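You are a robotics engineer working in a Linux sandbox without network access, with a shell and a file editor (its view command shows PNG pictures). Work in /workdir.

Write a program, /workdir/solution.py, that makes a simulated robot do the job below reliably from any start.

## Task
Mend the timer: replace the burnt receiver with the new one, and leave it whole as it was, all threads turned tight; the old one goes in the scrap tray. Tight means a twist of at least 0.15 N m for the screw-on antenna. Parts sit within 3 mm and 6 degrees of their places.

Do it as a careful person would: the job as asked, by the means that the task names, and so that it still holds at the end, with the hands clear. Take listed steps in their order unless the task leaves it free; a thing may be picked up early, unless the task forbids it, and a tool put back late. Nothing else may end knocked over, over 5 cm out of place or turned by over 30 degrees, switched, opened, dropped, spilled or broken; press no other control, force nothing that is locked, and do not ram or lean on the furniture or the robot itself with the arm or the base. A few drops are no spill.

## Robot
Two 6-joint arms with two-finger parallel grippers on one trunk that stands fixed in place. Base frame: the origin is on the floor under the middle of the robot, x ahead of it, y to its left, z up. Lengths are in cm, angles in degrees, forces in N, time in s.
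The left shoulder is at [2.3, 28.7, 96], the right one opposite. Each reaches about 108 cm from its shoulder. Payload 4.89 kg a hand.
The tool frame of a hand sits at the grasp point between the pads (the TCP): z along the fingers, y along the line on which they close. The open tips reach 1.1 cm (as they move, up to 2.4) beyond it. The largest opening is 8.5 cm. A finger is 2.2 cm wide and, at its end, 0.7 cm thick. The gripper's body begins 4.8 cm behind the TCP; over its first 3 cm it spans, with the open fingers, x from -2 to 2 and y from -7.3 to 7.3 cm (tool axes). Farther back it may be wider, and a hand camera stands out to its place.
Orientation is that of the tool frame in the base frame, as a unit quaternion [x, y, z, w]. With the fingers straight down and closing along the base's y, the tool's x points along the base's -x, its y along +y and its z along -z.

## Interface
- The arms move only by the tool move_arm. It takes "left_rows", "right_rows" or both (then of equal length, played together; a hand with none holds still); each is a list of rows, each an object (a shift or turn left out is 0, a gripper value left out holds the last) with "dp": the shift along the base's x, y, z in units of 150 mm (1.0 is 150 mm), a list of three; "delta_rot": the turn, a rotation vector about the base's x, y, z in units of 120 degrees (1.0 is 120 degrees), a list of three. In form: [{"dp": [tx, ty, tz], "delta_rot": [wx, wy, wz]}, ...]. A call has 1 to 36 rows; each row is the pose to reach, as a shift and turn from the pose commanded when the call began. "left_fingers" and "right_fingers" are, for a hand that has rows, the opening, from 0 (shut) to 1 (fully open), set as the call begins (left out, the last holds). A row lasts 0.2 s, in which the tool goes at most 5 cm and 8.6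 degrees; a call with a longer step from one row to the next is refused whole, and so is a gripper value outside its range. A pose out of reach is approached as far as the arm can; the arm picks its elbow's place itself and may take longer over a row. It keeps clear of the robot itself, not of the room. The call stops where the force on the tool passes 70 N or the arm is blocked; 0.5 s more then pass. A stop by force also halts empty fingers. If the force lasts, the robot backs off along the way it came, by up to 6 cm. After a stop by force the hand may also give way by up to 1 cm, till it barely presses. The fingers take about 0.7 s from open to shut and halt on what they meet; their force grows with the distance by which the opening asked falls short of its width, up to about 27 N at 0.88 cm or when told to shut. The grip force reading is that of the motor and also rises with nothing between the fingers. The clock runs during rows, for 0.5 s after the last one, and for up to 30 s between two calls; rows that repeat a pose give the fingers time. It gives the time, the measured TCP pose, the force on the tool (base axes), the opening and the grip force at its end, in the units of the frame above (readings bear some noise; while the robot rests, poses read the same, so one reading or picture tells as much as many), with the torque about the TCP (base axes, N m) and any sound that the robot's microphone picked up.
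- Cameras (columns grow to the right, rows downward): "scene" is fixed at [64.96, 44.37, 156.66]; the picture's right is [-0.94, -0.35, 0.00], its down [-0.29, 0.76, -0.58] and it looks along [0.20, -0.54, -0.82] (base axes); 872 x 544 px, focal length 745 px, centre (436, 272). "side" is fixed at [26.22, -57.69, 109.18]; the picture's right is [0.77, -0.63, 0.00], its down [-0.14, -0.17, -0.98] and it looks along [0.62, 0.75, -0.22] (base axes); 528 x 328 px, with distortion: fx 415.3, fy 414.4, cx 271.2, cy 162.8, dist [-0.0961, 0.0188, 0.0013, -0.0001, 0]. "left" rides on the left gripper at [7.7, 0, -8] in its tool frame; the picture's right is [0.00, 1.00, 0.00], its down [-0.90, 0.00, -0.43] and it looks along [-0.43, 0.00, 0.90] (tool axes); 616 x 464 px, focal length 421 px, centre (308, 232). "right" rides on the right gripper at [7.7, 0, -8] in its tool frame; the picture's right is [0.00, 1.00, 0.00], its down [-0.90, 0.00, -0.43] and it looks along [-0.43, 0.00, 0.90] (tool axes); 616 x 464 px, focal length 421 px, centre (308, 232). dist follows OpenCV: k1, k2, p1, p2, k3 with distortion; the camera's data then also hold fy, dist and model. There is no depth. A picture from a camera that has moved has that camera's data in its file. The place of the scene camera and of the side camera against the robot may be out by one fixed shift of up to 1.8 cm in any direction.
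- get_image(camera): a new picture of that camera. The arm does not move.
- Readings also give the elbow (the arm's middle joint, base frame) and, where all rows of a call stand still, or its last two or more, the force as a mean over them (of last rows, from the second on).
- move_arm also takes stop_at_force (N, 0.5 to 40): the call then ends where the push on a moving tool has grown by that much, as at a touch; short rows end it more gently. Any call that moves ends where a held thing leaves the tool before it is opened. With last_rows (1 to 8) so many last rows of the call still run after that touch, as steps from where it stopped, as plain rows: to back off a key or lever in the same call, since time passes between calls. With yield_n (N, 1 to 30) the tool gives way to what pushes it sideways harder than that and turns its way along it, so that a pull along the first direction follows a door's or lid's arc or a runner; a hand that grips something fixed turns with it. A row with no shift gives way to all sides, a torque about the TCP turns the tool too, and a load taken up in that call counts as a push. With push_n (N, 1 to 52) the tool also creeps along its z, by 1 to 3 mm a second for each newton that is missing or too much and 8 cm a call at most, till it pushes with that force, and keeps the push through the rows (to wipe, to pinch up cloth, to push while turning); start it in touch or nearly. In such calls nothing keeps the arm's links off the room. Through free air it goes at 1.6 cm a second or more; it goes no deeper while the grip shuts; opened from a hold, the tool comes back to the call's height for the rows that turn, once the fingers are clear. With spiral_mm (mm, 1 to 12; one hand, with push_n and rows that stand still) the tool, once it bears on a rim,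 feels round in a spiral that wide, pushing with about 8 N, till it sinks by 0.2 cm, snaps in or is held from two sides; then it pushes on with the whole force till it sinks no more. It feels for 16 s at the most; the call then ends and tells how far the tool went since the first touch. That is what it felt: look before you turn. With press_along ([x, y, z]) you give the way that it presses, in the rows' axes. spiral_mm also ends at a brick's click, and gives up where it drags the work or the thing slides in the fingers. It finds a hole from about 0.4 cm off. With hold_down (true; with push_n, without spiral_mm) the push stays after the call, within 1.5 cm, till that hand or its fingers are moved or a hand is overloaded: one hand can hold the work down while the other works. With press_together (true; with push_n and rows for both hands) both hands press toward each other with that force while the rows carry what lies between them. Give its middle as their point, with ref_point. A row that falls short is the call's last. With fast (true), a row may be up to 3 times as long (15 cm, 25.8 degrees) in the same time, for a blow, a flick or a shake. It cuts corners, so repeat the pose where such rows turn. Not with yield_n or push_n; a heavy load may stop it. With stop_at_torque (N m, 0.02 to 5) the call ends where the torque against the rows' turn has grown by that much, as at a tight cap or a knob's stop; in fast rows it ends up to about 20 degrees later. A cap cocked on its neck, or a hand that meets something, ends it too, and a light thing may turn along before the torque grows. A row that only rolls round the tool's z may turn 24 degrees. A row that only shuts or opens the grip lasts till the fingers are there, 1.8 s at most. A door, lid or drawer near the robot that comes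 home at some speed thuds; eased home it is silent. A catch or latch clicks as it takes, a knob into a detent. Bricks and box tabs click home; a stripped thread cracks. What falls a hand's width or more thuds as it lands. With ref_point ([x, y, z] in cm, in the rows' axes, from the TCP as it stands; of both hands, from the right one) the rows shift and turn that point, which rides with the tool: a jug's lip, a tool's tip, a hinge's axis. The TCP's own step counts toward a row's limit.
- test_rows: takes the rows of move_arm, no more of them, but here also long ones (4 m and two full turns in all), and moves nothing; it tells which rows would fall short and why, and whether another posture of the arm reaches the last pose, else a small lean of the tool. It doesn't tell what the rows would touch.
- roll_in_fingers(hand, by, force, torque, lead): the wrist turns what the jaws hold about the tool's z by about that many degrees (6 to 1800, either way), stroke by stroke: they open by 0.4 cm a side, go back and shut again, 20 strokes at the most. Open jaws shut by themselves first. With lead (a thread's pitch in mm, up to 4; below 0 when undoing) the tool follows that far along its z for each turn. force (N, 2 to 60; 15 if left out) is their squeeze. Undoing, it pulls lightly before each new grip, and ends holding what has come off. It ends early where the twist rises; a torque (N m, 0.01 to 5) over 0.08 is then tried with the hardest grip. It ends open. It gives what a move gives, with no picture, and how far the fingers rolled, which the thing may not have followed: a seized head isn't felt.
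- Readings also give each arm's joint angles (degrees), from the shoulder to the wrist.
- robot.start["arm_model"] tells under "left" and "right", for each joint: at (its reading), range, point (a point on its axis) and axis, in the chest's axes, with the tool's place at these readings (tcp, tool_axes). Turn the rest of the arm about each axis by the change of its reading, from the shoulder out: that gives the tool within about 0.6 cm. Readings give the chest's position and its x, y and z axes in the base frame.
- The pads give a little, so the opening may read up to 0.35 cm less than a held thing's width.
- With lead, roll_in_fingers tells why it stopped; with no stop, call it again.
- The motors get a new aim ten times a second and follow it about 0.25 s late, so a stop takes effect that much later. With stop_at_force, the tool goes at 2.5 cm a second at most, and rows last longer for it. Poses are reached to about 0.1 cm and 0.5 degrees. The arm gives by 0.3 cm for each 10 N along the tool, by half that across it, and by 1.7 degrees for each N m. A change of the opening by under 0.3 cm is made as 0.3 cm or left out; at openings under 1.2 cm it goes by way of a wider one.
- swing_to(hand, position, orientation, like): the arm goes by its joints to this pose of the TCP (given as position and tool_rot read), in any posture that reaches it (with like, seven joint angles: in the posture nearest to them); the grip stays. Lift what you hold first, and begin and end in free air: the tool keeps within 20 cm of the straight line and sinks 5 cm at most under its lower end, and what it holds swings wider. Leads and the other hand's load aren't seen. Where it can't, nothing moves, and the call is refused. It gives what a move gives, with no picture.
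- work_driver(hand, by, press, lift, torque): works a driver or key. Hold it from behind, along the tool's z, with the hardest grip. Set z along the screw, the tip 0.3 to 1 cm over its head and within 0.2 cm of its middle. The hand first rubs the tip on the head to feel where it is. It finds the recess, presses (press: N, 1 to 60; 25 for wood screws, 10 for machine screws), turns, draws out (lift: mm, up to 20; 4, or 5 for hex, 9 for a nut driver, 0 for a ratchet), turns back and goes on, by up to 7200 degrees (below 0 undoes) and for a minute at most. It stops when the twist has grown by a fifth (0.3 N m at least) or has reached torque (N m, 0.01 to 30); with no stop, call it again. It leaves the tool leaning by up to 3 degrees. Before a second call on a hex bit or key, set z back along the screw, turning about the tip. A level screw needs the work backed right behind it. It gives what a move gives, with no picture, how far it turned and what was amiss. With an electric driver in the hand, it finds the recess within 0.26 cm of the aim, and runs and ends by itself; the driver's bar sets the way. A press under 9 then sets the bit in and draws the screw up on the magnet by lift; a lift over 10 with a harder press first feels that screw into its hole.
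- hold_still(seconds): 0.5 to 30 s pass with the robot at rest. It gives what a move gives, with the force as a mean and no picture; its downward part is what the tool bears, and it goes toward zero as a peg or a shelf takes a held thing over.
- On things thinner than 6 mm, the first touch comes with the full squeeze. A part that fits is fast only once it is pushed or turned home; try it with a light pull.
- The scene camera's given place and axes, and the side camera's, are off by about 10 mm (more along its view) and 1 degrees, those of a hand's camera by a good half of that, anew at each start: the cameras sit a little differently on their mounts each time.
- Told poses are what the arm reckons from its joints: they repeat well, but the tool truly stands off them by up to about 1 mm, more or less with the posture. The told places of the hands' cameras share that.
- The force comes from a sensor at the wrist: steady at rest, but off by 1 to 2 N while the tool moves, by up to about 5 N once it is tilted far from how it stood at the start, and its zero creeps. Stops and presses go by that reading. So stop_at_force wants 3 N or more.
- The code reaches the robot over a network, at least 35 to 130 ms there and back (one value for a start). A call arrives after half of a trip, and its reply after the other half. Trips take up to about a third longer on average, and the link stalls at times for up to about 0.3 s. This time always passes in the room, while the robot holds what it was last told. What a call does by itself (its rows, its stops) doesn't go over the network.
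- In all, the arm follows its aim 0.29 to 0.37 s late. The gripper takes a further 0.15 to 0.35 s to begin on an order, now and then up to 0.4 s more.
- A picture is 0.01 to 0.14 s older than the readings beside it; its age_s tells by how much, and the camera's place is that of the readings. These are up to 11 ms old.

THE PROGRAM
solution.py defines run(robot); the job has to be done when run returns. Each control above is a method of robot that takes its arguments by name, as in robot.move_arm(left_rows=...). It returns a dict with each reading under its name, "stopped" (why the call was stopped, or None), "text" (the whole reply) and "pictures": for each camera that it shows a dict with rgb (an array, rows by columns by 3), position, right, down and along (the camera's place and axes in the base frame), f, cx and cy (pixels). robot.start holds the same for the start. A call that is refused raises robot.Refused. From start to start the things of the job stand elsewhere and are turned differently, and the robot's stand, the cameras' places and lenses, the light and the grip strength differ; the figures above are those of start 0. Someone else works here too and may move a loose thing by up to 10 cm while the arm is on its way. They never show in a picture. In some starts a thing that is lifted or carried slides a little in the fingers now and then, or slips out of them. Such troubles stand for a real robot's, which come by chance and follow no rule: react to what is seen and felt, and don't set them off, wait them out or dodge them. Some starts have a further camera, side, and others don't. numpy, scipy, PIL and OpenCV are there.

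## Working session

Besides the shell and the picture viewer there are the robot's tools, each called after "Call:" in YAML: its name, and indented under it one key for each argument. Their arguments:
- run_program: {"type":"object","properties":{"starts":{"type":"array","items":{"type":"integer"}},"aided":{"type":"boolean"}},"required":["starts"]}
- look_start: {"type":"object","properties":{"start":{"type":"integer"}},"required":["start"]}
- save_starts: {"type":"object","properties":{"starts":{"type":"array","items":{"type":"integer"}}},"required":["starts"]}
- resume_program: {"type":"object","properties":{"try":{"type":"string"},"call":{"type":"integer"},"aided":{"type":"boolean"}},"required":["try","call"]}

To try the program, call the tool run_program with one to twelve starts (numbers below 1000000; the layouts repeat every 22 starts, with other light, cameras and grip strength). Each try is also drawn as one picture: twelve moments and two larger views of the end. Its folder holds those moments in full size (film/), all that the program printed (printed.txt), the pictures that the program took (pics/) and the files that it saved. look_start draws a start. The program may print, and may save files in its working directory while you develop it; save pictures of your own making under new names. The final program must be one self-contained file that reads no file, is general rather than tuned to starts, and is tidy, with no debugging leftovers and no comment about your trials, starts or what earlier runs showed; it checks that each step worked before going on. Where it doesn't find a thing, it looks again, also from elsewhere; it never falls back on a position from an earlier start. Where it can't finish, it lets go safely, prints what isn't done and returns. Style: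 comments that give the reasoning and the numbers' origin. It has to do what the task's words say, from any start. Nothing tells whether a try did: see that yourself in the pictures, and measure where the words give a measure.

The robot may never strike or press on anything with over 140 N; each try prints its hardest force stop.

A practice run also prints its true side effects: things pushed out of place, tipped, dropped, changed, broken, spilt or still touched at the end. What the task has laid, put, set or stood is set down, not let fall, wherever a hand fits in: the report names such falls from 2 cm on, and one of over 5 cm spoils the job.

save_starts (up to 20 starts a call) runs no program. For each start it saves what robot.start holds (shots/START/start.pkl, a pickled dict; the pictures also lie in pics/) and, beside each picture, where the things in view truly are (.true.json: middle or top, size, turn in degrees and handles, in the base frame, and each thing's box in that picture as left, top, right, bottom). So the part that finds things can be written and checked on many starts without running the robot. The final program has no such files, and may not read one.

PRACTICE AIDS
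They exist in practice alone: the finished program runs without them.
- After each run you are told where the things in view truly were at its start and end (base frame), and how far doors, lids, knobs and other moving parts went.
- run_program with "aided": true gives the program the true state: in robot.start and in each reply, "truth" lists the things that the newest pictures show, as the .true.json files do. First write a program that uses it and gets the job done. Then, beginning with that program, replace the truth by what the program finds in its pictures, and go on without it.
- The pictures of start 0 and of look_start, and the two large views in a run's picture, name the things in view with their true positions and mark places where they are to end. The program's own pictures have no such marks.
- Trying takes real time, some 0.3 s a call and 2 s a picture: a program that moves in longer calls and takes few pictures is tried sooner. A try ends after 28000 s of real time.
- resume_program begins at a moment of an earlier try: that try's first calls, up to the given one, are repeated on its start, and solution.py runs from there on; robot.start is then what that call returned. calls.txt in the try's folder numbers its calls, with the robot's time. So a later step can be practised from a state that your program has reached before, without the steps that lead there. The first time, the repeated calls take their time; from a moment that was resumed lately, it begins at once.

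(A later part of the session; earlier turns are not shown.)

```bash
cd /workdir/dev; wc -l *.py; cat head.py; cat core.py
```

```text
   175 aided.py
   231 core.py
    19 data.py
    16 e1.py
    22 e2.py
    31 e3.py
    19 e4.py
    17 e5.py
    19 e6.py
    23 e7.py
     2 ed.py
    42 h_data.py
    25 h_drop.py
     1 head.py
   833 job.py
   574 job_v1.py
   724 job_v2.py
   769 job_v3.py
    30 lib0.py
    58 loc.py
    93 log.py
    21 mkexp.py
    16 mont.py
     8 off.py
   289 parts.py
   212 parts_v2.py
   287 parts_v3.py
     5 resume.py
    52 t.py
    18 te.py
    26 tf.py
    24 th.py
    45 tl.py
    23 ts.py
   333 vis.py
   322 vis_v3.py
  5404 total
"""Mend the timer."""
from collections import namedtuple
from itertools import product

import cv2
import numpy as np
from scipy import ndimage
from scipy.optimize import least_squares
from scipy.spatial import cKDTree
from scipy.spatial.transform import Rotation

UP = np.array([0.0, 0.0, 1.0])
DOWN = np.diag([-1.0, 1.0, -1.0])   # fingers down, camera on the robot's side


class Failed(Exception):
    """A step can't be finished; the text says why."""


class Astray(Exception):
    """A thing is not where it was thought to be: it was moved, or it slipped out of the fingers."""


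def unit(v):
    return np.asarray(v, float) / np.linalg.norm(v)


def turn(axis, degrees):
    return Rotation.from_rotvec(unit(axis) * degrees, degrees=True).as_matrix()


def rotvec(R):
    return Rotation.from_matrix(R).as_rotvec(degrees=True)


def heading(v):
    return np.degrees(np.arctan2(v[1], v[0]))


def wrap(angle, period=360.0):
    return (angle + period / 2) % period - period / 2


def tool(yaw, tilt=0.0, roll=0.0):
    """Fingers down; yaw is where the camera looks, tilt leans the wrist to the camera's side."""
    return turn(UP, yaw) @ turn([0, 1, 0], -tilt) @ turn([1, 0, 0], roll) @ DOWN


def corners(low, high, n=2):
    """A box's corners, or with n > 2 a lattice that fills it."""
    return np.stack(np.meshgrid(*np.linspace(low, high, n).T), -1).reshape(-1, 3)


def frame(p, R=np.eye(3)):
    M = np.eye(4)
    M[:3, :3], M[:3, 3] = R, p
    return M


def step_of(x):
    """Shift (cm) and rotation vector (degrees) as a frame."""
    return frame(x[:3], Rotation.from_rotvec(x[3:], degrees=True).as_matrix())


def apply(M, points):
    return np.asarray(points) @ M[:3, :3].T + M[:3, 3]


def raised(pose, by):
    return frame(UP * by) @ pose


# ---------------------------------------------------------------- the arms
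class Arm:
    """One arm: its reach, its straight moves and its fingers."""

    def __init__(self, robot, name, readings):
        self.robot, self.name, self.readings = robot, name, readings
        model = robot.start["arm_model"][name]
        chest, axes = np.array(robot.start["chest position"]), np.array(robot.start["chest axes"])
        pt = chest + np.array(model["point"]) @ axes
        across = np.array(model["axis"][1]) @ axes
        flat = lambda v: np.linalg.norm(v - across * (v @ across))
        tcp = chest + np.array(model["tcp"]) @ axes
        self.base = pt[0]
        self.upper, self.fore = flat(pt[3] - pt[1]), flat(pt[4] - pt[3])
        self.hand = (tcp - pt[5]) @ (np.array(model["tool_axes"][2]) @ axes)
        wrist = tcp - self.hand * (np.array(model["tool_axes"][2]) @ axes)
        self.link = np.linalg.norm(wrist - pt[5])
        self.offset = (wrist - self.base) @ across
        self.aim_p, self.aim_R = self.p, self.R
        self.mount = self.told_mount = np.linalg.inv(self.pose) @ camera_frame(robot.start["pictures"][name])
        self.timer = None                   # the timer's frame as this arm has measured it
        self.held = self.grip = self.hold = None    # the thing in the fingers, how it was taken, its pose in the tool frame
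        self.held_width = 0.0

    def read(self, key):
        return np.array(self.readings[f"{self.name}_{key}"], float)

    p = property(lambda self: self.read("position"))
    R = property(lambda self: Rotation.from_quat(self.read("tool_rot")).as_matrix())
    pose = property(lambda self: frame(self.p, self.R))
    aim = property(lambda self: frame(self.aim_p, self.aim_R))
    width = property(lambda self: float(self.read("gripper_width")))

    @property
    def force(self):
        return self.read("mean force" if f"{self.name}_mean force" in self.readings else "force")

    def picture(self):
        reply = self.robot.get_image(camera=self.name)
        return View(reply["pictures"][self.name], self)

    def _wrist(self, p, z):
        """Axis of the last joint but one, and the three wrist joints' places from the hand inward."""
        w = p - self.hand * z
        pan = np.radians(heading(w - self.base)) - np.arcsin(np.clip(self.offset / np.hypot(*(w - self.base)[:2]), -1, 1))
        across = np.array([-np.sin(pan), np.cos(pan), 0.0])
        axis = unit(np.cross(z, across))
        return axis, np.array([w, w - self.link * axis, w - self.link * axis - self.offset * across])

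    def wrist_joints(self, pose):
        return self._wrist(pose[:3, 3], pose[:3, 2])[1]

    def slack(self, pose):
        """By how many cm the arm could stretch farther at this pose."""
        return self.upper + self.fore - np.linalg.norm(self.wrist_joints(pose)[2] - self.base)

    def leaned(self, pose, about=None, slack=0.6):
        """The pose with the wrist leaning toward the shoulder just enough to be in reach."""
        about = pose[:3, 3] if about is None else about
        axis = np.cross(-UP, about - self.base)
        for angle in range(46):
            tried = frame(about, turn(axis, angle)) @ frame(-about) @ pose
            if self.slack(tried) > slack:
                break
        return tried

    def twist(self, p, R):
        """The last joint's angle at this pose, counted anticlockwise as seen from the wrist."""
        axis = self._wrist(p, R[:, 2])[0]
        return np.degrees(np.arctan2(np.cross(axis, R[:, 0]) @ R[:, 2], -axis @ R[:, 0]))

    def twisted(self, p, z, twist):
        x = turn(-z, twist) @ -self._wrist(p, z)[0]
        return np.c_[x, np.cross(z, x), z]

    def _call(self, rows, end, **options):
        """One move_arm call that is meant to end at `end`. True if nothing stopped it."""
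        reply = self.robot.move_arm(**{f"{self.name}_rows": rows}, **options)
        self.readings.update(reply)
        self.aim_p, self.aim_R = (self.p, self.R) if reply["stopped"] or "push_n" in options else end
        if self.held:
            if "left the tool" in (reply["stopped"] or "") or self.width < self.held_width / 2:
                thing, self.held = self.held, None
                thing.pose, thing.known = self.pose @ self.hold, False
                raise Astray(f"the {thing.name} slipped out")
            self.held.pose = self.pose @ self.hold
        return not reply["stopped"]

    def play(self, poses, opening=None, **options):
        """Run through the poses (p, R), a row each. True if nothing stopped the arm on the way."""
        if opening is not None:
            options[f"{self.name}_fingers"] = float(np.clip(opening / 8.5, 0, 1))
        while poses:
            rows, last, spun = [], self.aim_R, 0.0
            for p, R in poses[:36]:
                # A row's turn is a rotation vector from the call's start, which flips at 180 degrees.
                spun += np.linalg.norm(rotvec(R @ last.T))
                if spun > 175:
                    break
                last = R
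                rows.append({"dp": ((p - self.aim_p) / 15).tolist(),
                             "delta_rot": (rotvec(R @ self.aim_R.T) / 120).tolist()})
            if not self._call(rows, poses[len(rows) - 1], **options):
                return False
            poses = poses[len(rows):]
        return True

    def way(self, p0, R0, p1, R1, step):
        """Rows along a straight line, with the last joint turning evenly so that it never runs out."""
        t0, t1 = self.twist(p0, R0), self.twist(p1, R1)
        z0, z1 = R0[:, 2], R1[:, 2]
        lean = np.degrees(np.arccos(np.clip(z0 @ z1, -1, 1)))
        whole = rotvec(R1 @ R0.T)
        n = int(max(1, np.ceil(np.linalg.norm(p1 - p0) / step)))
        if np.linalg.norm(whole) < 60 and abs(t1 - t0) < 120:
            n = int(max(n, np.ceil(np.linalg.norm(whole) / 7.5)))
            return [(p0 + (p1 - p0) * s, Rotation.from_rotvec(whole * s, degrees=True).as_matrix() @ R0)
                    for s in np.arange(1, n + 1) / n]
        n = int(max(n, np.ceil((abs(t1 - t0) + lean) / 7.5)))
        while True:
            poses = [(p0 + (p1 - p0) * s, self.twisted(p0 + (p1 - p0) * s, unit(z0 + (z1 - z0) * s), t0 + (t1 - t0) * s))
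                     for s in np.arange(n + 1) / n]
            if max(np.linalg.norm(rotvec(b[1] @ a[1].T)) for a, b in zip(poses, poses[1:])) < 8.3:
                return poses[1:]
            n += 2

    def go(self, *stations, step=3.0, rest=1, **options):
        """Straight lines through the stations, `step` cm a row, and `rest` still rows to settle."""
        poses, p, R = [], self.aim_p, self.aim_R
        for station in stations:
            poses += self.way(p, R, station[:3, 3], station[:3, :3], step)
            p, R = poses[-1]
        return self.play(poses + poses[-1:] * rest, **options)

    def shift(self, by, **options):
        return self.go(frame(self.aim_p + by, self.aim_R), **options)

    def steer(self, pose, **options):
        """Go to a pose nearby, making up for how far the arm now stands off its aim."""
        return self.go(frame(pose[:3, 3] + self.aim_p - self.p, pose[:3, :3] @ self.R.T @ self.aim_R), **options)

    def roll(self, degrees, step=22, by=np.zeros(3), **options):
        """Turn the upright hand about its own axis, anticlockwise from above, while it shifts a little."""
        n = int(np.ceil(abs(degrees) / step)) or 1
        rows = [{"dp": (by * k / n / 15).tolist(), "delta_rot": [0, 0, degrees * k / n / 120]} for k in range(1, n + 1)]
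        return self._call(rows, (self.aim_p + by, turn(UP, degrees) @ self.aim_R), **options)

    def press(self, force, spiral):
        """Push straight down, feeling round for the hole if the held part bears on its rim."""
        return self.play([(self.aim_p, self.aim_R)] * 3, push_n=force, spiral_mm=spiral, press_along=[0, 0, -1])

    def fingers(self, opening):
        """A single still row lasts until the fingers have arrived."""
        self.play([(self.aim_p, self.aim_R)], opening=opening)
        return self.width

    def let_go(self, opening):
        self.held = None
        self.fingers(opening)
```

```bash
cd /workdir/dev; cat job.py
```

```text
# ---------------------------------------------------------------- room
def hand_boxes(opening):
    """Fingers, gripper body, wrist, camera and cable plug in the tool frame."""
    rest = [((-2, -7.3, -7.8), (2, 7.3, -4.8)), ((-4.2, -4.5, -24), (4.2, 4.5, -7.8)),
            ((4, -2, -12), (10, 2, -7.2)), ((-7, -2.5, -13), (-3, 2.5, -8.5))]
    return finger_boxes(opening) + [(np.array(low, float), np.array(high, float)) for low, high in rest]


def skin(low, high, wider=0.3, gap=0.5):
    """Points on the top and the sides of a box, which is widened since a finger's corner fits between them."""
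    low, high = np.subtract(low, [wider, wider, 0]), np.add(high, [wider, wider, 0])
    x, y, z = np.meshgrid(*(np.linspace(a, b, 2 + int((b - a) / gap)) for a, b in zip(low, high)), indexing="ij")
    outer = np.ones(x.shape, bool)
    outer[1:-1, 1:-1, :-1] = False
    return np.c_[x[outer], y[outer], z[outer]]


TIMER_SKIN = np.concatenate([skin((-2.8, -7.9, 0), (2.8, 7.9, 2.1)), skin((-1.2, -10.2, 0), (1.2, 10.2, 0.5)),
                             skin((-0.3, -0.3, 2.1), (0.3, 0.3, STUD_TOP), 0)])
# The good receivers count as wider than they are, so that no pad rubs along their edges.
GOOD_SKIN = skin(CARD.low - [0.45, 0, 0], CARD.high + [0.45, 0, 0], 0)
NOWHERE = np.zeros((0, 3))
TRAY_SKIN = skin(TRAY.low, TRAY.high)
TRAY_SKIN[(np.abs(TRAY_SKIN[:, :2]) < TRAY.high[:2] - 0.75).all(1), 2] = TRAY_FLOOR


def near(a, b, within):
    """Whether two poses have their feet this close together and their axes within 8 degrees."""
    return np.linalg.norm((a - b)[:3, 3]) < within and a[:3, 2] @ b[:3, 2] > 0.99


def spun(places, stances=(np.eye(4),), step=30):
    """(cost, pose) for each stance at each (cost, place), turned every way."""
    return [(cost, place @ frame([0, 0, 0], turn(UP, yaw)) @ stance)
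            for cost, place in places for stance in stances for yaw in range(0, 360, step)]


# ---------------------------------------------------------------- the job
class Job:
    def __init__(self, robot):
        self.robot = robot
        readings = dict(robot.start)
        self.arms = [Arm(robot, name, readings) for name in ("left", "right")]
        # An idle hand waits before its own shoulder, a little under its first height.
        self.homes = {arm: frame([arm.base[0] + 46, arm.base[1] * 0.8, arm.p[2] - 5], DOWN) for arm in self.arms}
        self.able = []                      # the arms that reach the timer and whose cameras are calibrated
        self.things = self.antenna, self.cover, self.burnt, self.card, self.holder, self.tray = things()
        self.timer = self.map = self.slot = None
        self.missed = []                    # poses of the hand at which a grip has failed since the last good one

    table = property(lambda self: self.timer[2, 3])
    facing = property(lambda self: heading(self.timer[:3, 0]))

    def on_timer(self, arm, height, along=0.0):
        return (arm.timer if arm else self.timer) @ frame([0, along, height])

    def socket(self, arm=None):
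        return self.on_timer(arm, SEAT_CARD, self.slot)

    def holding(self, thing):
        return next((arm for arm in self.arms if arm.held is thing), None)

    def standing(self, but=None):
        """The things whose places are known and that no hand holds."""
        return [thing for thing in self.things if thing.known and thing is not but and not self.holding(thing)]

    # ------------------------------------------------------------ getting about
    def over(self, arm, pose, extra=0.0):
        """The pose raised till hand and load pass 1.3 cm over the timer and all else."""
        top = max([self.table + STUD_TOP] + [apply(thing.pose, thing.shape.at)[:, 2].max() for thing in self.standing()])
        points = np.concatenate([corners(*box) for box in hand_boxes(0)]
                                + ([apply(arm.hold, arm.held.shape.at)] if arm.held else []))
        return arm.leaned(raised(pose, max(0, top + 1.3 + extra - apply(pose, points)[:, 2].min())))

    def rise_clear(self, arm):
        if self.timer is not None and self.over(arm, arm.aim)[2, 3] > arm.aim_p[2] + 0.3:
            arm.go(self.over(arm, arm.aim), step=2.5, rest=0)

    def send_home(self, arm):
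        if np.linalg.norm(arm.aim_p - self.homes[arm][:3, 3]) > 1:
            self.rise_clear(arm)
            arm.go(self.homes[arm], step=4, rest=0)

    def travel(self, arm, pose, opening=None):
        """Up, across and down to a pose, with the other arm out of the way."""
        for other in self.arms:
            if other is not arm:
                self.send_home(other)
        far = np.linalg.norm(pose[:2, 3] - arm.aim_p[:2]) > 1.5 or np.linalg.norm(rotvec(pose[:3, :3] @ arm.aim_R.T)) > 20
        if opening:
            self.rise_clear(arm)                         # there is no room to open the fingers among the receivers
        # A load that is swung round hangs lower on the way than at either end.
        swing = arm.held.shape.high[1] / 2 if arm.held and pose[:3, 2] @ arm.aim_R[:, 2] < 0.8 else 0
        via = [self.over(arm, end, swing) for end in (arm.aim, pose) if far]
        via = [point for point, end in zip(via, (arm.aim, pose)) if point[2, 3] > end[2, 3] + 0.3]
        if not arm.go(*via, pose, step=2.5 if arm.held else 4, opening=opening):
            raise Astray(f"the {arm.name} arm was stopped on its way")

    def viewpoint(self, arm, target, yaw, tilt, distance):
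        """The hand's pose for a picture of a point, with the point a little above the picture's middle."""
        R = tool(yaw, tilt)
        eye = target - R @ arm.mount[:3, :3] @ unit([0, -0.08, 1]) * distance
        return arm.leaned(frame(eye - R @ arm.mount[:3, 3], R), target, 1.0)

    def look(self, arm, target, yaw=0, tilt=0, distance=22):
        """A picture of a point, from farther off if the hand would come too near to something."""
        for extra in range(0, 21, 2):
            pose = self.viewpoint(arm, target, self.facing + yaw, tilt, distance + extra)
            if self.overlap(arm, pose, 8.5, self.obstacles()) < (-4 if arm.held else -1.5):
                break
        self.travel(arm, pose, None if arm.held else 8.5)
        return arm.picture()

    def nearest_arm(self, point):
        return max(self.able, key=lambda arm: arm.slack(frame(point + UP * 10, DOWN)))

    # ------------------------------------------------------------ what is in the way
    def good_cards(self, arm=None):
        return [self.on_timer(arm, SEAT_CARD, y) for y in SLOTS if y != self.slot]

    def obstacles(self, but=None):
        points = [apply(self.timer, TIMER_SKIN)] + [apply(pose, GOOD_SKIN) for pose in self.good_cards()]
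        points += [apply(thing.pose, TRAY_SKIN if thing is self.tray else skin(thing.shape.low, thing.shape.high))
                   for thing in self.standing(but)]
        return np.concatenate(points)

    def overlap(self, arm, pose, opening, obstacles):
        """How deep the hand at this pose would be in the table, the leaflet or an obstacle; below 0 it is clear."""
        boxes = np.array(hand_boxes(opening))
        points = apply(pose, np.where(corners([0, 0, 0], [1, 1, 1])[:, None], boxes[:, 1], boxes[:, 0]).reshape(-1, 3))
        wrist = arm.wrist_joints(pose)                   # the wrist's housings are about 6 cm in radius
        depths = [self.table - points[:, 2].min(), self.table + 6 - wrist[:, 2].min()]
        if self.map:
            depths += [self.map.into_leaflet(points).max(), self.map.into_leaflet(wrist).max() + 6]
        close = apply(np.linalg.inv(pose), obstacles)
        close = close[(np.abs(close - [1.5, 0, -10]) < [13, 12, 17]).all(1)][:, None]
        if len(close):
            depths.append(np.minimum(close - boxes[:, 0], boxes[:, 1] - close).min(2).max())
        return max(depths)

    def hardship(self, arm, thing, pose, grip, obstacles, limit=np.inf):
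        """A cost for coming in to a thing at this pose, holding it and lifting it; inf if it can't be done
        for less than the limit."""
        pose = pose @ grip.pose
        if pose[2, 2] > -0.5 or limit <= 0:
            return np.inf
        slack = min(arm.slack(pose), arm.slack(raised(pose, thing.rise)))
        twist = abs(arm.twist(pose[:3, 3], pose[:3, :3]))
        cost, overlap = 6 * max(0, 3 - slack) + 0.02 * twist, -0.1
        if slack < -0.3 or twist > 165 or cost >= limit:
            return np.inf
        for back, opening in ((0, grip.opening), (0, grip.width), (4, grip.opening)):
            overlap = max(overlap, self.overlap(arm, pose @ frame([0, 0, -back]), opening, obstacles))
            if overlap > 0.15 or cost + 25 * (overlap + 0.1) >= limit:
                return np.inf
        return cost + 25 * (overlap + 0.1)

    def choose(self, arm, thing, grip, goals, obstacles, limit=np.inf):
        """The easiest (cost, pose) among the (cost, pose) goals for a thing held this way."""
        best = (np.inf, None)
        for extra, goal in sorted(goals, key=lambda option: option[0]):
            if extra < limit:
                cost = extra + self.hardship(arm, thing, goal, grip, obstacles, limit - extra)
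                if cost < limit:
                    limit, best = cost, (cost, goal)
        return best

    def plan(self, thing, grips, goals):
        """The easiest (arm, grip, goal) for taking a thing from where it is, in hand or not, to one of the goals."""
        obstacles, limit, best = self.obstacles(thing), np.inf, (None, None, None)
        holder = self.holding(thing)
        for grip in grips:
            for arm in self.able:
                if holder:
                    cost = 0 if arm is holder and grip is arm.grip else np.inf
                else:
                    cost = grip.cost + 40 * sum(near(thing.pose @ grip.pose, pose, 1) for pose in self.missed)
                    cost += self.hardship(arm, thing, thing.pose, grip, obstacles, limit - cost)
                if cost < limit:
                    onward, goal = self.choose(arm, thing, grip, goals, obstacles, limit - cost)
                    if goal is not None:
                        limit, best = cost + onward, (arm, grip, goal)
        return best

    def free_spots(self, thing, half_length, wanted, count=12, reserved=NOWHERE):
        """(cost, pose) for bare places near the timer, parallel to it, with `wanted` cm round the thing's axis."""
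        grid = np.stack(np.meshgrid(np.arange(-24, 4.0), np.arange(-28, 29.0), [0.0]), -1).reshape(-1, 3)
        axis = apply(self.timer, grid[:, None] + np.outer(np.linspace(-half_length, half_length, 5), [0, 1, 0]))
        taken = cKDTree(np.r_[self.obstacles(thing), reserved][:, :2])
        room = np.minimum(self.map.room(axis), taken.query(axis[..., :2])[0]).min(1)
        cost = 8 * np.maximum(0, wanted - room) + 0.3 * np.linalg.norm(grid, axis=1)
        cost[room < wanted - 3] = np.inf
        spots = []
        while len(spots) < count and np.isfinite(cost.min()):
            k = cost.argmin()
            spots.append((cost[k], self.timer @ frame(grid[k])))
            cost[np.linalg.norm(grid - grid[k], axis=1) < 3] = np.inf
        if not spots:
            raise Failed(f"there is no free place for the {thing.name}")
        return spots

    # ------------------------------------------------------------ finding things
    def hiding(self, but, arm):
        """What may stand between a camera and the thing it looks at."""
        return ([(thing.shape, thing.pose) for thing in self.things if thing.known and thing is not but]
                + [(CARD, pose) for pose in self.good_cards(arm)])

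    def clouds(self, thing):
        """The points of the known things that have this thing's colour."""
        if thing is self.card or thing is self.burnt:
            alike = [(CARD, pose) for pose in self.good_cards()]
        else:
            alike = []
        if thing in (self.antenna, self.burnt, self.holder):
            alike += [(other.shape, other.pose) for other in (self.antenna, self.burnt, self.holder)
                      if other.known and other is not thing]
        return [apply(pose, shape.middle + 1.1 * (shape.at - shape.middle)) for shape, pose in alike]

    def cover_guesses(self):
        """Where the cover may be: by the fixed cameras, then with the arms aside, then by the hands' cameras."""
        pictures = self.robot.start["pictures"]
        fixed = [name for name in ("scene", "side") if name in pictures]
        for name in fixed:
            yield from spot_cover(View(pictures[name]))[:1]
        for arm in self.arms:
            self.send_home(arm)
        for name in fixed:
            yield from spot_cover(View(self.robot.get_image(camera=name)["pictures"][name]))[:2]
        for arm in self.arms:
            for yaw in (0, -40, 40):
                arm.go(frame(self.homes[arm][:3, 3] + UP * 5, tool(yaw, 15)))
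                yield from spot_cover(arm.picture())[:2]
            self.send_home(arm)

    def survey(self, arm, sides):
        """Close pictures from all round, which calibrate this arm's camera, and wide ones of the table on the
        given sides (1 is left). Returns them, or none if they don't show the cover about where it was thought."""
        seat, views, sightings = self.on_timer(None, SEAT_COVER), [], []
        top = apply(seat, UP * 5.2)
        wide = [(apply(self.timer, [-4, 13 * side, 0]), 0, 0, 42) for side in sides]
        close = [(top, -65 * sides[0], 12, 22), (top, 0, 32, 21), (top, 45 * sides[0], 5, 24), (top, 0, 3, 23)]
        arm.mount, misfit = arm.told_mount, np.inf
        for target, yaw, tilt, distance in wide[:1] + close + wide[1:]:
            if sightings and distance < 40:
                target = apply(seat, UP * 5.2)
            pose = self.viewpoint(arm, target, self.facing + yaw, tilt, distance)
            if arm.slack(pose) < 0.5 or pose[2, 2] > -0.65:
                continue
            if not views:
                # Until a hand's camera has confirmed the place, the hand stays above all that stands on the table.
                pose = arm.leaned(raised(pose, max(0, self.homes[arm][2, 3] - pose[2, 3])), target, 1.0)
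            self.travel(arm, pose, 8.5)
            views.append(arm.picture())
            seen, share = sight_cover(views[-1], seat, 2.0 if sightings else 5.0)
            if share > 0.7:
                sightings.append((views[-1].hand, np.linalg.inv(views[-1].camera) @ seen))
                seat, misfit = calibrate(arm, sightings, seat)
            elif not sightings:
                return []
        if len(sightings) < 3 or misfit > 0.25:
            return []
        arm.timer = raised(seat, -SEAT_COVER)
        return views

    def find_timer(self):
        self.able = []
        for seat in self.cover_guesses():
            # The timer's x points to its back, away from the robot.
            if seat[:3, 0] @ seat[:3, 3] < 0:
                seat = seat @ frame([0, 0, 0], turn(UP, 180))
            self.timer, views = raised(seat, -SEAT_COVER), []
< truncated lines 274-530 >
...       thing.pose, thing.known = frame(arm.p - start) @ thing.pose, False
                self.missed = []
                self.withdraw(arm, 5)
                return True
        return False

    def places(self, thing):
        """(cost, pose) for all the ways to set a thing down on the bare table."""
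        if thing is self.cover:
            return (spun(self.free_spots(thing, 5.5, 6.5, 4), thing.stances[:1], 180)
                    + spun(self.free_spots(thing, 0, 7, 3), thing.stances[1:], 45))
        return spun(self.free_spots(thing, 0, 8, 3), thing.stances, 45)

    def rests(self, thing, grips, goals):
        """Those of its places from which one of the grips takes a thing on to a goal, at the cost of both."""
        obstacles = self.obstacles(thing)
        ways = sorted(((grip.cost + self.choose(arm, thing, grip, goals, obstacles)[0], arm, grip)
                       for grip in grips for arm in self.able), key=lambda way: way[0])
        rests = []
        for cost, pose in self.places(thing):
            least = np.inf
            for onward, arm, grip in ways:
                if onward < least:
                    least = min(least, onward + self.hardship(arm, thing, pose, grip, obstacles, least - onward))
            rests.append((cost + least, pose))
        return rests

    def release(self, arm):
        thing = arm.held
        arm.let_go(arm.grip.opening)
        self.withdraw(arm, thing.shape.high[2] + 1.5)

    def lower(self, arm, goal):
        """Lower the held thing till it bears on its place. False, and up again, if it bears too high."""
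        aim = lambda: goal @ np.linalg.inv(arm.hold)
        self.travel(arm, arm.leaned(raised(aim(), 5.5)))
        self.measure_hold(arm)
        arm.go(raised(aim(), -1.2), step=0.5, rest=0, stop_at_force=3.5)
        if arm.p[2] - aim()[2, 3] > 0.7:
            self.lift(arm, 2, 10)
            return False
        arm.held.pose = goal
        return True

    def put(self, arm, spots):
        """Set the held thing down on the best of the spots that proves free, and see that it stays."""
        thing = arm.held
        for _ in range(4):
            spot = self.choose(arm, thing, arm.grip, spots, self.obstacles(thing))[1]
            if spot is None:
                break
            if self.lower(arm, spot):
                self.release(arm)
                self.track(arm, thing, arm.picture())
                return
            spots = [other for other in spots if np.linalg.norm((other[1] - spot)[:3, 3]) > 6]
        raise Failed(f"there is no free place for the {thing.name}")

    # ------------------------------------------------------------ the thread
    def grip_antenna(self, arm, twist):
        """A fresh grip on the mounted antenna, upright and on the stud's axis, with the last joint at `twist`."""
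        place = apply(self.on_timer(arm, SEAT_ANTENNA), ANTENNA_GRIP.pose[:3, 3])
        arm.let_go(4.2)
        arm.roll(twist - arm.twist(arm.aim_p, arm.aim_R), by=place - arm.aim_p)
        if abs(arm.fingers(0) - ANTENNA_GRIP.width) > 0.5:
            arm.fingers(ANTENNA_GRIP.opening)
            self.withdraw(arm, 5)
            self.antenna.known = False
            raise Astray("the fingers did not shut on the antenna")

    def follows_pull(self, arm):
        """Pull by 0.3 cm, about 8 N if the thread holds. If it does, the pull is taken back."""
        before = arm.p[2]
        arm.shift(UP * 0.3)
        if arm.p[2] - before > 0.18:
            return True
        arm.shift(UP * -0.3, rest=0)
        return False

    def unscrew(self):
        """Ends with the antenna in hand. Its thread has about six turns of 1 mm; a stroke is 300 degrees."""
        antenna = self.antenna
        arm = max(self.able, key=lambda arm: arm.slack(self.on_timer(arm, SEAT_ANTENNA) @ ANTENNA_GRIP.pose))
        place = self.on_timer(arm, SEAT_ANTENNA) @ ANTENNA_GRIP.pose
        self.travel(arm, self.over(arm, place), ANTENNA_GRIP.opening)
        self.track(arm, antenna, arm.picture())
        if not arm.steer(place, step=0.8, stop_at_force=5):
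            self.withdraw(arm, 5)
            antenna.known = False
            raise Astray("the fingers did not get round the antenna")
        for _ in range(14):
            self.grip_antenna(arm, -150)
            arm.roll(300, by=UP * 0.08)
            height = arm.p[2]
            if self.follows_pull(arm):
                # The thread ends 0.5 cm over the seat.
                antenna.pose = frame([*arm.p[:2], arm.timer[2, 3] + SEAT_ANTENNA + 0.5 + arm.p[2] - height], arm.R @ DOWN)
                self.take(arm, antenna, ANTENNA_GRIP)
                if self.lift(arm, antenna.rise, antenna.pull):
                    return
        arm.let_go(ANTENNA_GRIP.opening)
        raise Failed("the antenna does not come off")

    def tighten(self, arm):
        """Strokes till the twist rises, then steps of 4 degrees (0.04 N m each) to well over the 0.15 N m asked."""
        for _ in range(14):
            self.grip_antenna(arm, 150)
            if arm.roll(-300, 15, UP * -0.08, stop_at_torque=0.12):
                continue
            if arm.twist(arm.p, arm.R) < -110:
                self.grip_antenna(arm, 0)
            twists = [0.0]
            while len(twists) < 14 and np.mean(twists[-2:]) < 0.3:     # a single reading is good to 0.05 N m
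                arm.roll(-4)
                twists.append(arm.read("moment")[2])
            if np.mean(twists[-2:]) > 0.24:
                return True
        return False

    # ------------------------------------------------------------ the steps
    def antenna_mounted(self):
        if self.holding(self.antenna):
            return False
        self.need(self.antenna)
        return near(self.antenna.pose, self.on_timer(None, SEAT_ANTENNA + 0.3), 0.7)

    def antenna_off(self):
        antenna, cover = self.antenna, self.cover
        # The cover needs the best place, so the antenna keeps off it.
        places, obstacles = self.free_spots(cover, 5.5, 6.5), self.obstacles(cover)
        _, best = min((self.choose(arm, cover, grip, places, obstacles) for arm in self.able for grip in COVER_GRIPS),
                      key=lambda option: option[0])
        if best is None:
            raise Failed("there is no free place for the cover")
        spots = spun(self.free_spots(antenna, 0, 6, reserved=apply(best, skin(COVER.low, COVER.high))), step=90)
        if self.antenna_mounted():
            self.unscrew()
        self.put(self.fetch(antenna, antenna.grips, spots)[0], spots)

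    def cover_off(self, reserved=NOWHERE):
        spots = self.free_spots(self.cover, 5.5, 6.5, reserved=reserved)
        spots += [(cost + 30, pose @ frame([0, 0, 0], turn(UP, 180))) for cost, pose in spots]
        self.put(self.fetch(self.cover, self.cover.grips, spots)[0], spots)

    def see_board(self, arm):
        views = [self.look(arm, apply(arm.timer, UP * 3.5), yaw, tilt, 19) for yaw, tilt in ((20, -5), (0, 15))]
        self.measure_board(arm, views)
        return views

    def spot_burnt(self):
        """The burnt receiver is the one whose can is black instead of bright metal."""
        arm = self.nearest_arm(self.tray.middle if self.tray.known else self.timer[:3, 3])
        views = self.see_board(arm)
        top = corners((-0.9, -0.2, 3.8), (0.9, 0.2, 3.8), 4)
        shine = [np.median([sample(view.smooth, view.project(apply(self.on_timer(arm, SEAT_CARD, y), top))) for view in views])
                 for y in SLOTS]
        if min(shine) > 0.65 * np.median(shine):
            raise Astray("no receiver looks burnt")
        self.slot = SLOTS[int(np.argmin(shine))]
        self.burnt.pose, self.burnt.known = self.socket(arm), True

    def burnt_out(self):
        burnt, tray = self.burnt, self.tray
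        self.find(tray)
        floor = raised(tray.pose, TRAY_FLOOR)
        if not self.holding(burnt):
            self.need(burnt)
            if np.all(np.abs(apply(np.linalg.inv(floor), burnt.middle)) < [3.3, 4.1, 2]):
                return
        arm, goal = self.fetch(burnt, burnt.grips, spun([(0, floor)], [np.eye(4)] + burnt.stances))
        self.travel(arm, self.over(arm, goal @ np.linalg.inv(arm.hold)))
        self.track(arm, tray, arm.picture(), 0.15)
        if not self.lower(arm, raised(tray.pose, TRAY_FLOOR) @ np.linalg.inv(floor) @ goal):
            tray.known = False
            raise Astray("the burnt receiver did not reach the tray's floor")
        # Set on its tongue, the card tips over against the opening fingers.
        arm.let_go(max(2.6, arm.grip.opening))
        self.withdraw(arm, 6)
        burnt.known, burnt.pose = False, goal
        view = self.look(arm, tray.middle, 0, -15, 22)
        self.track(arm, tray, view)
        inside = view.project(apply(tray.pose, corners((-3.1, -3.9, 1), (3.1, 3.9, 1), 20)))
        # Even on edge the card hides 2.5 of these 48 cm2 of red.
        if np.mean(sample(tray.mask(view).astype(np.float32), inside)) > 0.96:
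            raise Astray("the burnt receiver is not in the tray")

    def new_in(self):
        card = self.card
        arm, goal = self.fetch(card, card.grips, spun([(0, self.socket())], step=180))
        flip = np.linalg.inv(self.socket()) @ goal
        aim = lambda: self.socket(arm) @ flip @ np.linalg.inv(arm.hold)
        self.travel(arm, self.over(arm, aim()))
        # The tongue meets the socket 0.7 cm over its seat.
        for height in (2.6, 1.1, 0.95):
            self.measure_board(arm, [self.measure_hold(arm)])
            arm.steer(raised(aim(), height), step=1, stop_at_force=5)
        arm.press(26, 3)
        snapped = "snap" in arm.readings.get("heard", "")
        if not snapped and arm.p[2] - aim()[2, 3] > 0.5:
            self.lift(arm, 2, 12)
            raise Astray("the new receiver did not find its socket")
        self.release(arm)
        card.pose = self.socket(arm) @ flip
        views = self.see_board(arm)
        fits = [fit(CARD, views, pose, [0.1, 0.1, 0.3, 2, 2, 1], (6, 4, 2, 2), self.hiding(card, arm)[:-3])
                for pose in [card.pose] + self.good_cards(arm)]
        card.pose, share = fits[0]
        proud = card.pose[2, 3] - np.median([pose[2, 3] for pose, _ in fits[1:]])
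        card.known = share > 0.45
        if not card.known or proud > (0.25 if snapped else 0.08):
            raise Astray("the new receiver is not home")

    def cover_on(self):
        cover = self.cover
        # It is alike at both ends, but goes back the way round it was where that can be done.
        flips = [(30 * k, frame([0, 0, 0], turn(UP, 180 * k))) for k in (0, 1)]
        arm, goal = self.fetch(cover, COVER_GRIPS, [(cost, self.on_timer(None, SEAT_COVER) @ flip) for cost, flip in flips])
        seat = arm.timer @ np.linalg.inv(self.timer) @ goal
        aim = lambda: seat @ np.linalg.inv(arm.hold)
        self.travel(arm, arm.leaned(raised(aim(), cover.rise + 0.4), slack=0.05))
        self.measure_hold(arm)
        arm.steer(arm.leaned(raised(aim(), cover.rise - 0.3), slack=0.05), step=0.5)
        # Rim and stud both engage in the last 0.8 cm.
        if arm.steer(raised(aim(), 1.5), step=0.6, stop_at_force=5):
            self.measure_hold(arm)
            arm.steer(raised(aim(), 1.2), step=0.3, stop_at_force=5)
            arm.shift(UP * -1.7, step=0.3, stop_at_force=8)
            if arm.p[2] - aim()[2, 3] > 0.25:
                arm.press(10, 3)
        if arm.p[2] - aim()[2, 3] > 0.25:
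            self.lift(arm, cover.rise - arm.p[2] + aim()[2, 3], cover.pull)
            raise Astray("the cover did not go down")
        self.release(arm)
        cover.pose, share = sight_cover(self.look(arm, apply(seat, UP * 5.2), 0, 3, 23), seat, 1.0)
        cover.known = share > 0.6
        ends = corners(COVER.low, COVER.high)
        if not cover.known or np.abs(apply(cover.pose, ends) - apply(seat, ends)).max() > 0.35:
            raise Astray("the cover is not seated")

    def antenna_on(self):
        antenna = self.antenna
        if self.antenna_mounted():
            self.unscrew()
        arm, goal = self.fetch(antenna, ANTENNA_GRIPS, spun([(0, self.on_timer(None, SEAT_ANTENNA))], step=45))
        seat = frame(self.on_timer(arm, SEAT_ANTENNA)[:3, 3], goal[:3, :3])
        aim = lambda: seat @ np.linalg.inv(arm.hold)
        self.travel(arm, arm.leaned(raised(aim(), 2.2), slack=0.1))
        self.measure_hold(arm)
        arm.steer(arm.leaned(raised(aim(), 1.3), slack=0.05), step=0.5, stop_at_force=5)
        arm.steer(raised(aim(), 0.2), step=0.2, stop_at_force=4)
        arm.press(10, 5)
        arm.shift(UP * 0.1, rest=0)
        arm.roll(-60, 15, stop_at_torque=0.12)
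        if self.follows_pull(arm):
            self.lift(arm, antenna.rise, antenna.pull)
            raise Astray("the antenna's thread did not catch")
        arm.let_go(4.2)
        arm.go(frame(arm.aim_p, tool(heading(-arm.aim_R[:, 0]))), rest=0)
        tight = self.tighten(arm)
        arm.let_go(ANTENNA_GRIP.opening)
        self.withdraw(arm, 5)
        views = [self.look(arm, apply(seat, UP * 2), yaw, 25, 20) for yaw in (25, -25)]
        antenna.pose, share = fit(ANTENNA, views, seat, [0.1, 0.1, 0.4, 2, 2, 0], (8, 5, 3, 2, 2))
        antenna.known = share > 0.5
        if not (tight and antenna.known and antenna.pose[2, 3] - seat[2, 3] < 0.2):
            raise Astray("the antenna is not tight on its seat")

    def persist(self, step):
        """Each step begins from wherever its things now are, so after a mishap it is simply begun anew."""
        for _ in range(6):
            try:
                return step()
            except Astray as mishap:
                print(f"Again, since {mishap}.")
                last = mishap
        raise Failed(str(last))

    def leave(self):
        """Put down what is still in hand, and take the hands clear."""
        for arm in self.arms:
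            thing = arm.held
            try:
                if thing:
                    self.put(arm, self.places(thing))
            except (Astray, Failed) as why:
                print(f"While putting down the {thing.name}: {why}.")
            if not arm.held:
                self.send_home(arm)


def run(robot):
    job = Job(robot)
    steps = [(job.find_timer, "finding the timer"), (job.antenna_off, "unscrewing the antenna"),
             (job.cover_off, "lifting off the cover"), (job.spot_burnt, "telling which receiver is burnt"),
             (job.burnt_out, "scrapping the burnt receiver"), (job.new_in, "plugging in the new receiver"),
             (job.cover_on, "putting the cover back"), (job.antenna_on, "screwing the antenna tight")]
    try:
        while steps:
            job.persist(steps[0][0])
            steps.pop(0)
        print("The timer is mended.")
    except (Failed, robot.Refused) as why:
        print(f"Stopped, since {why}. Not done: {', '.join(name for _, name in steps)}.")
    job.leave()
```

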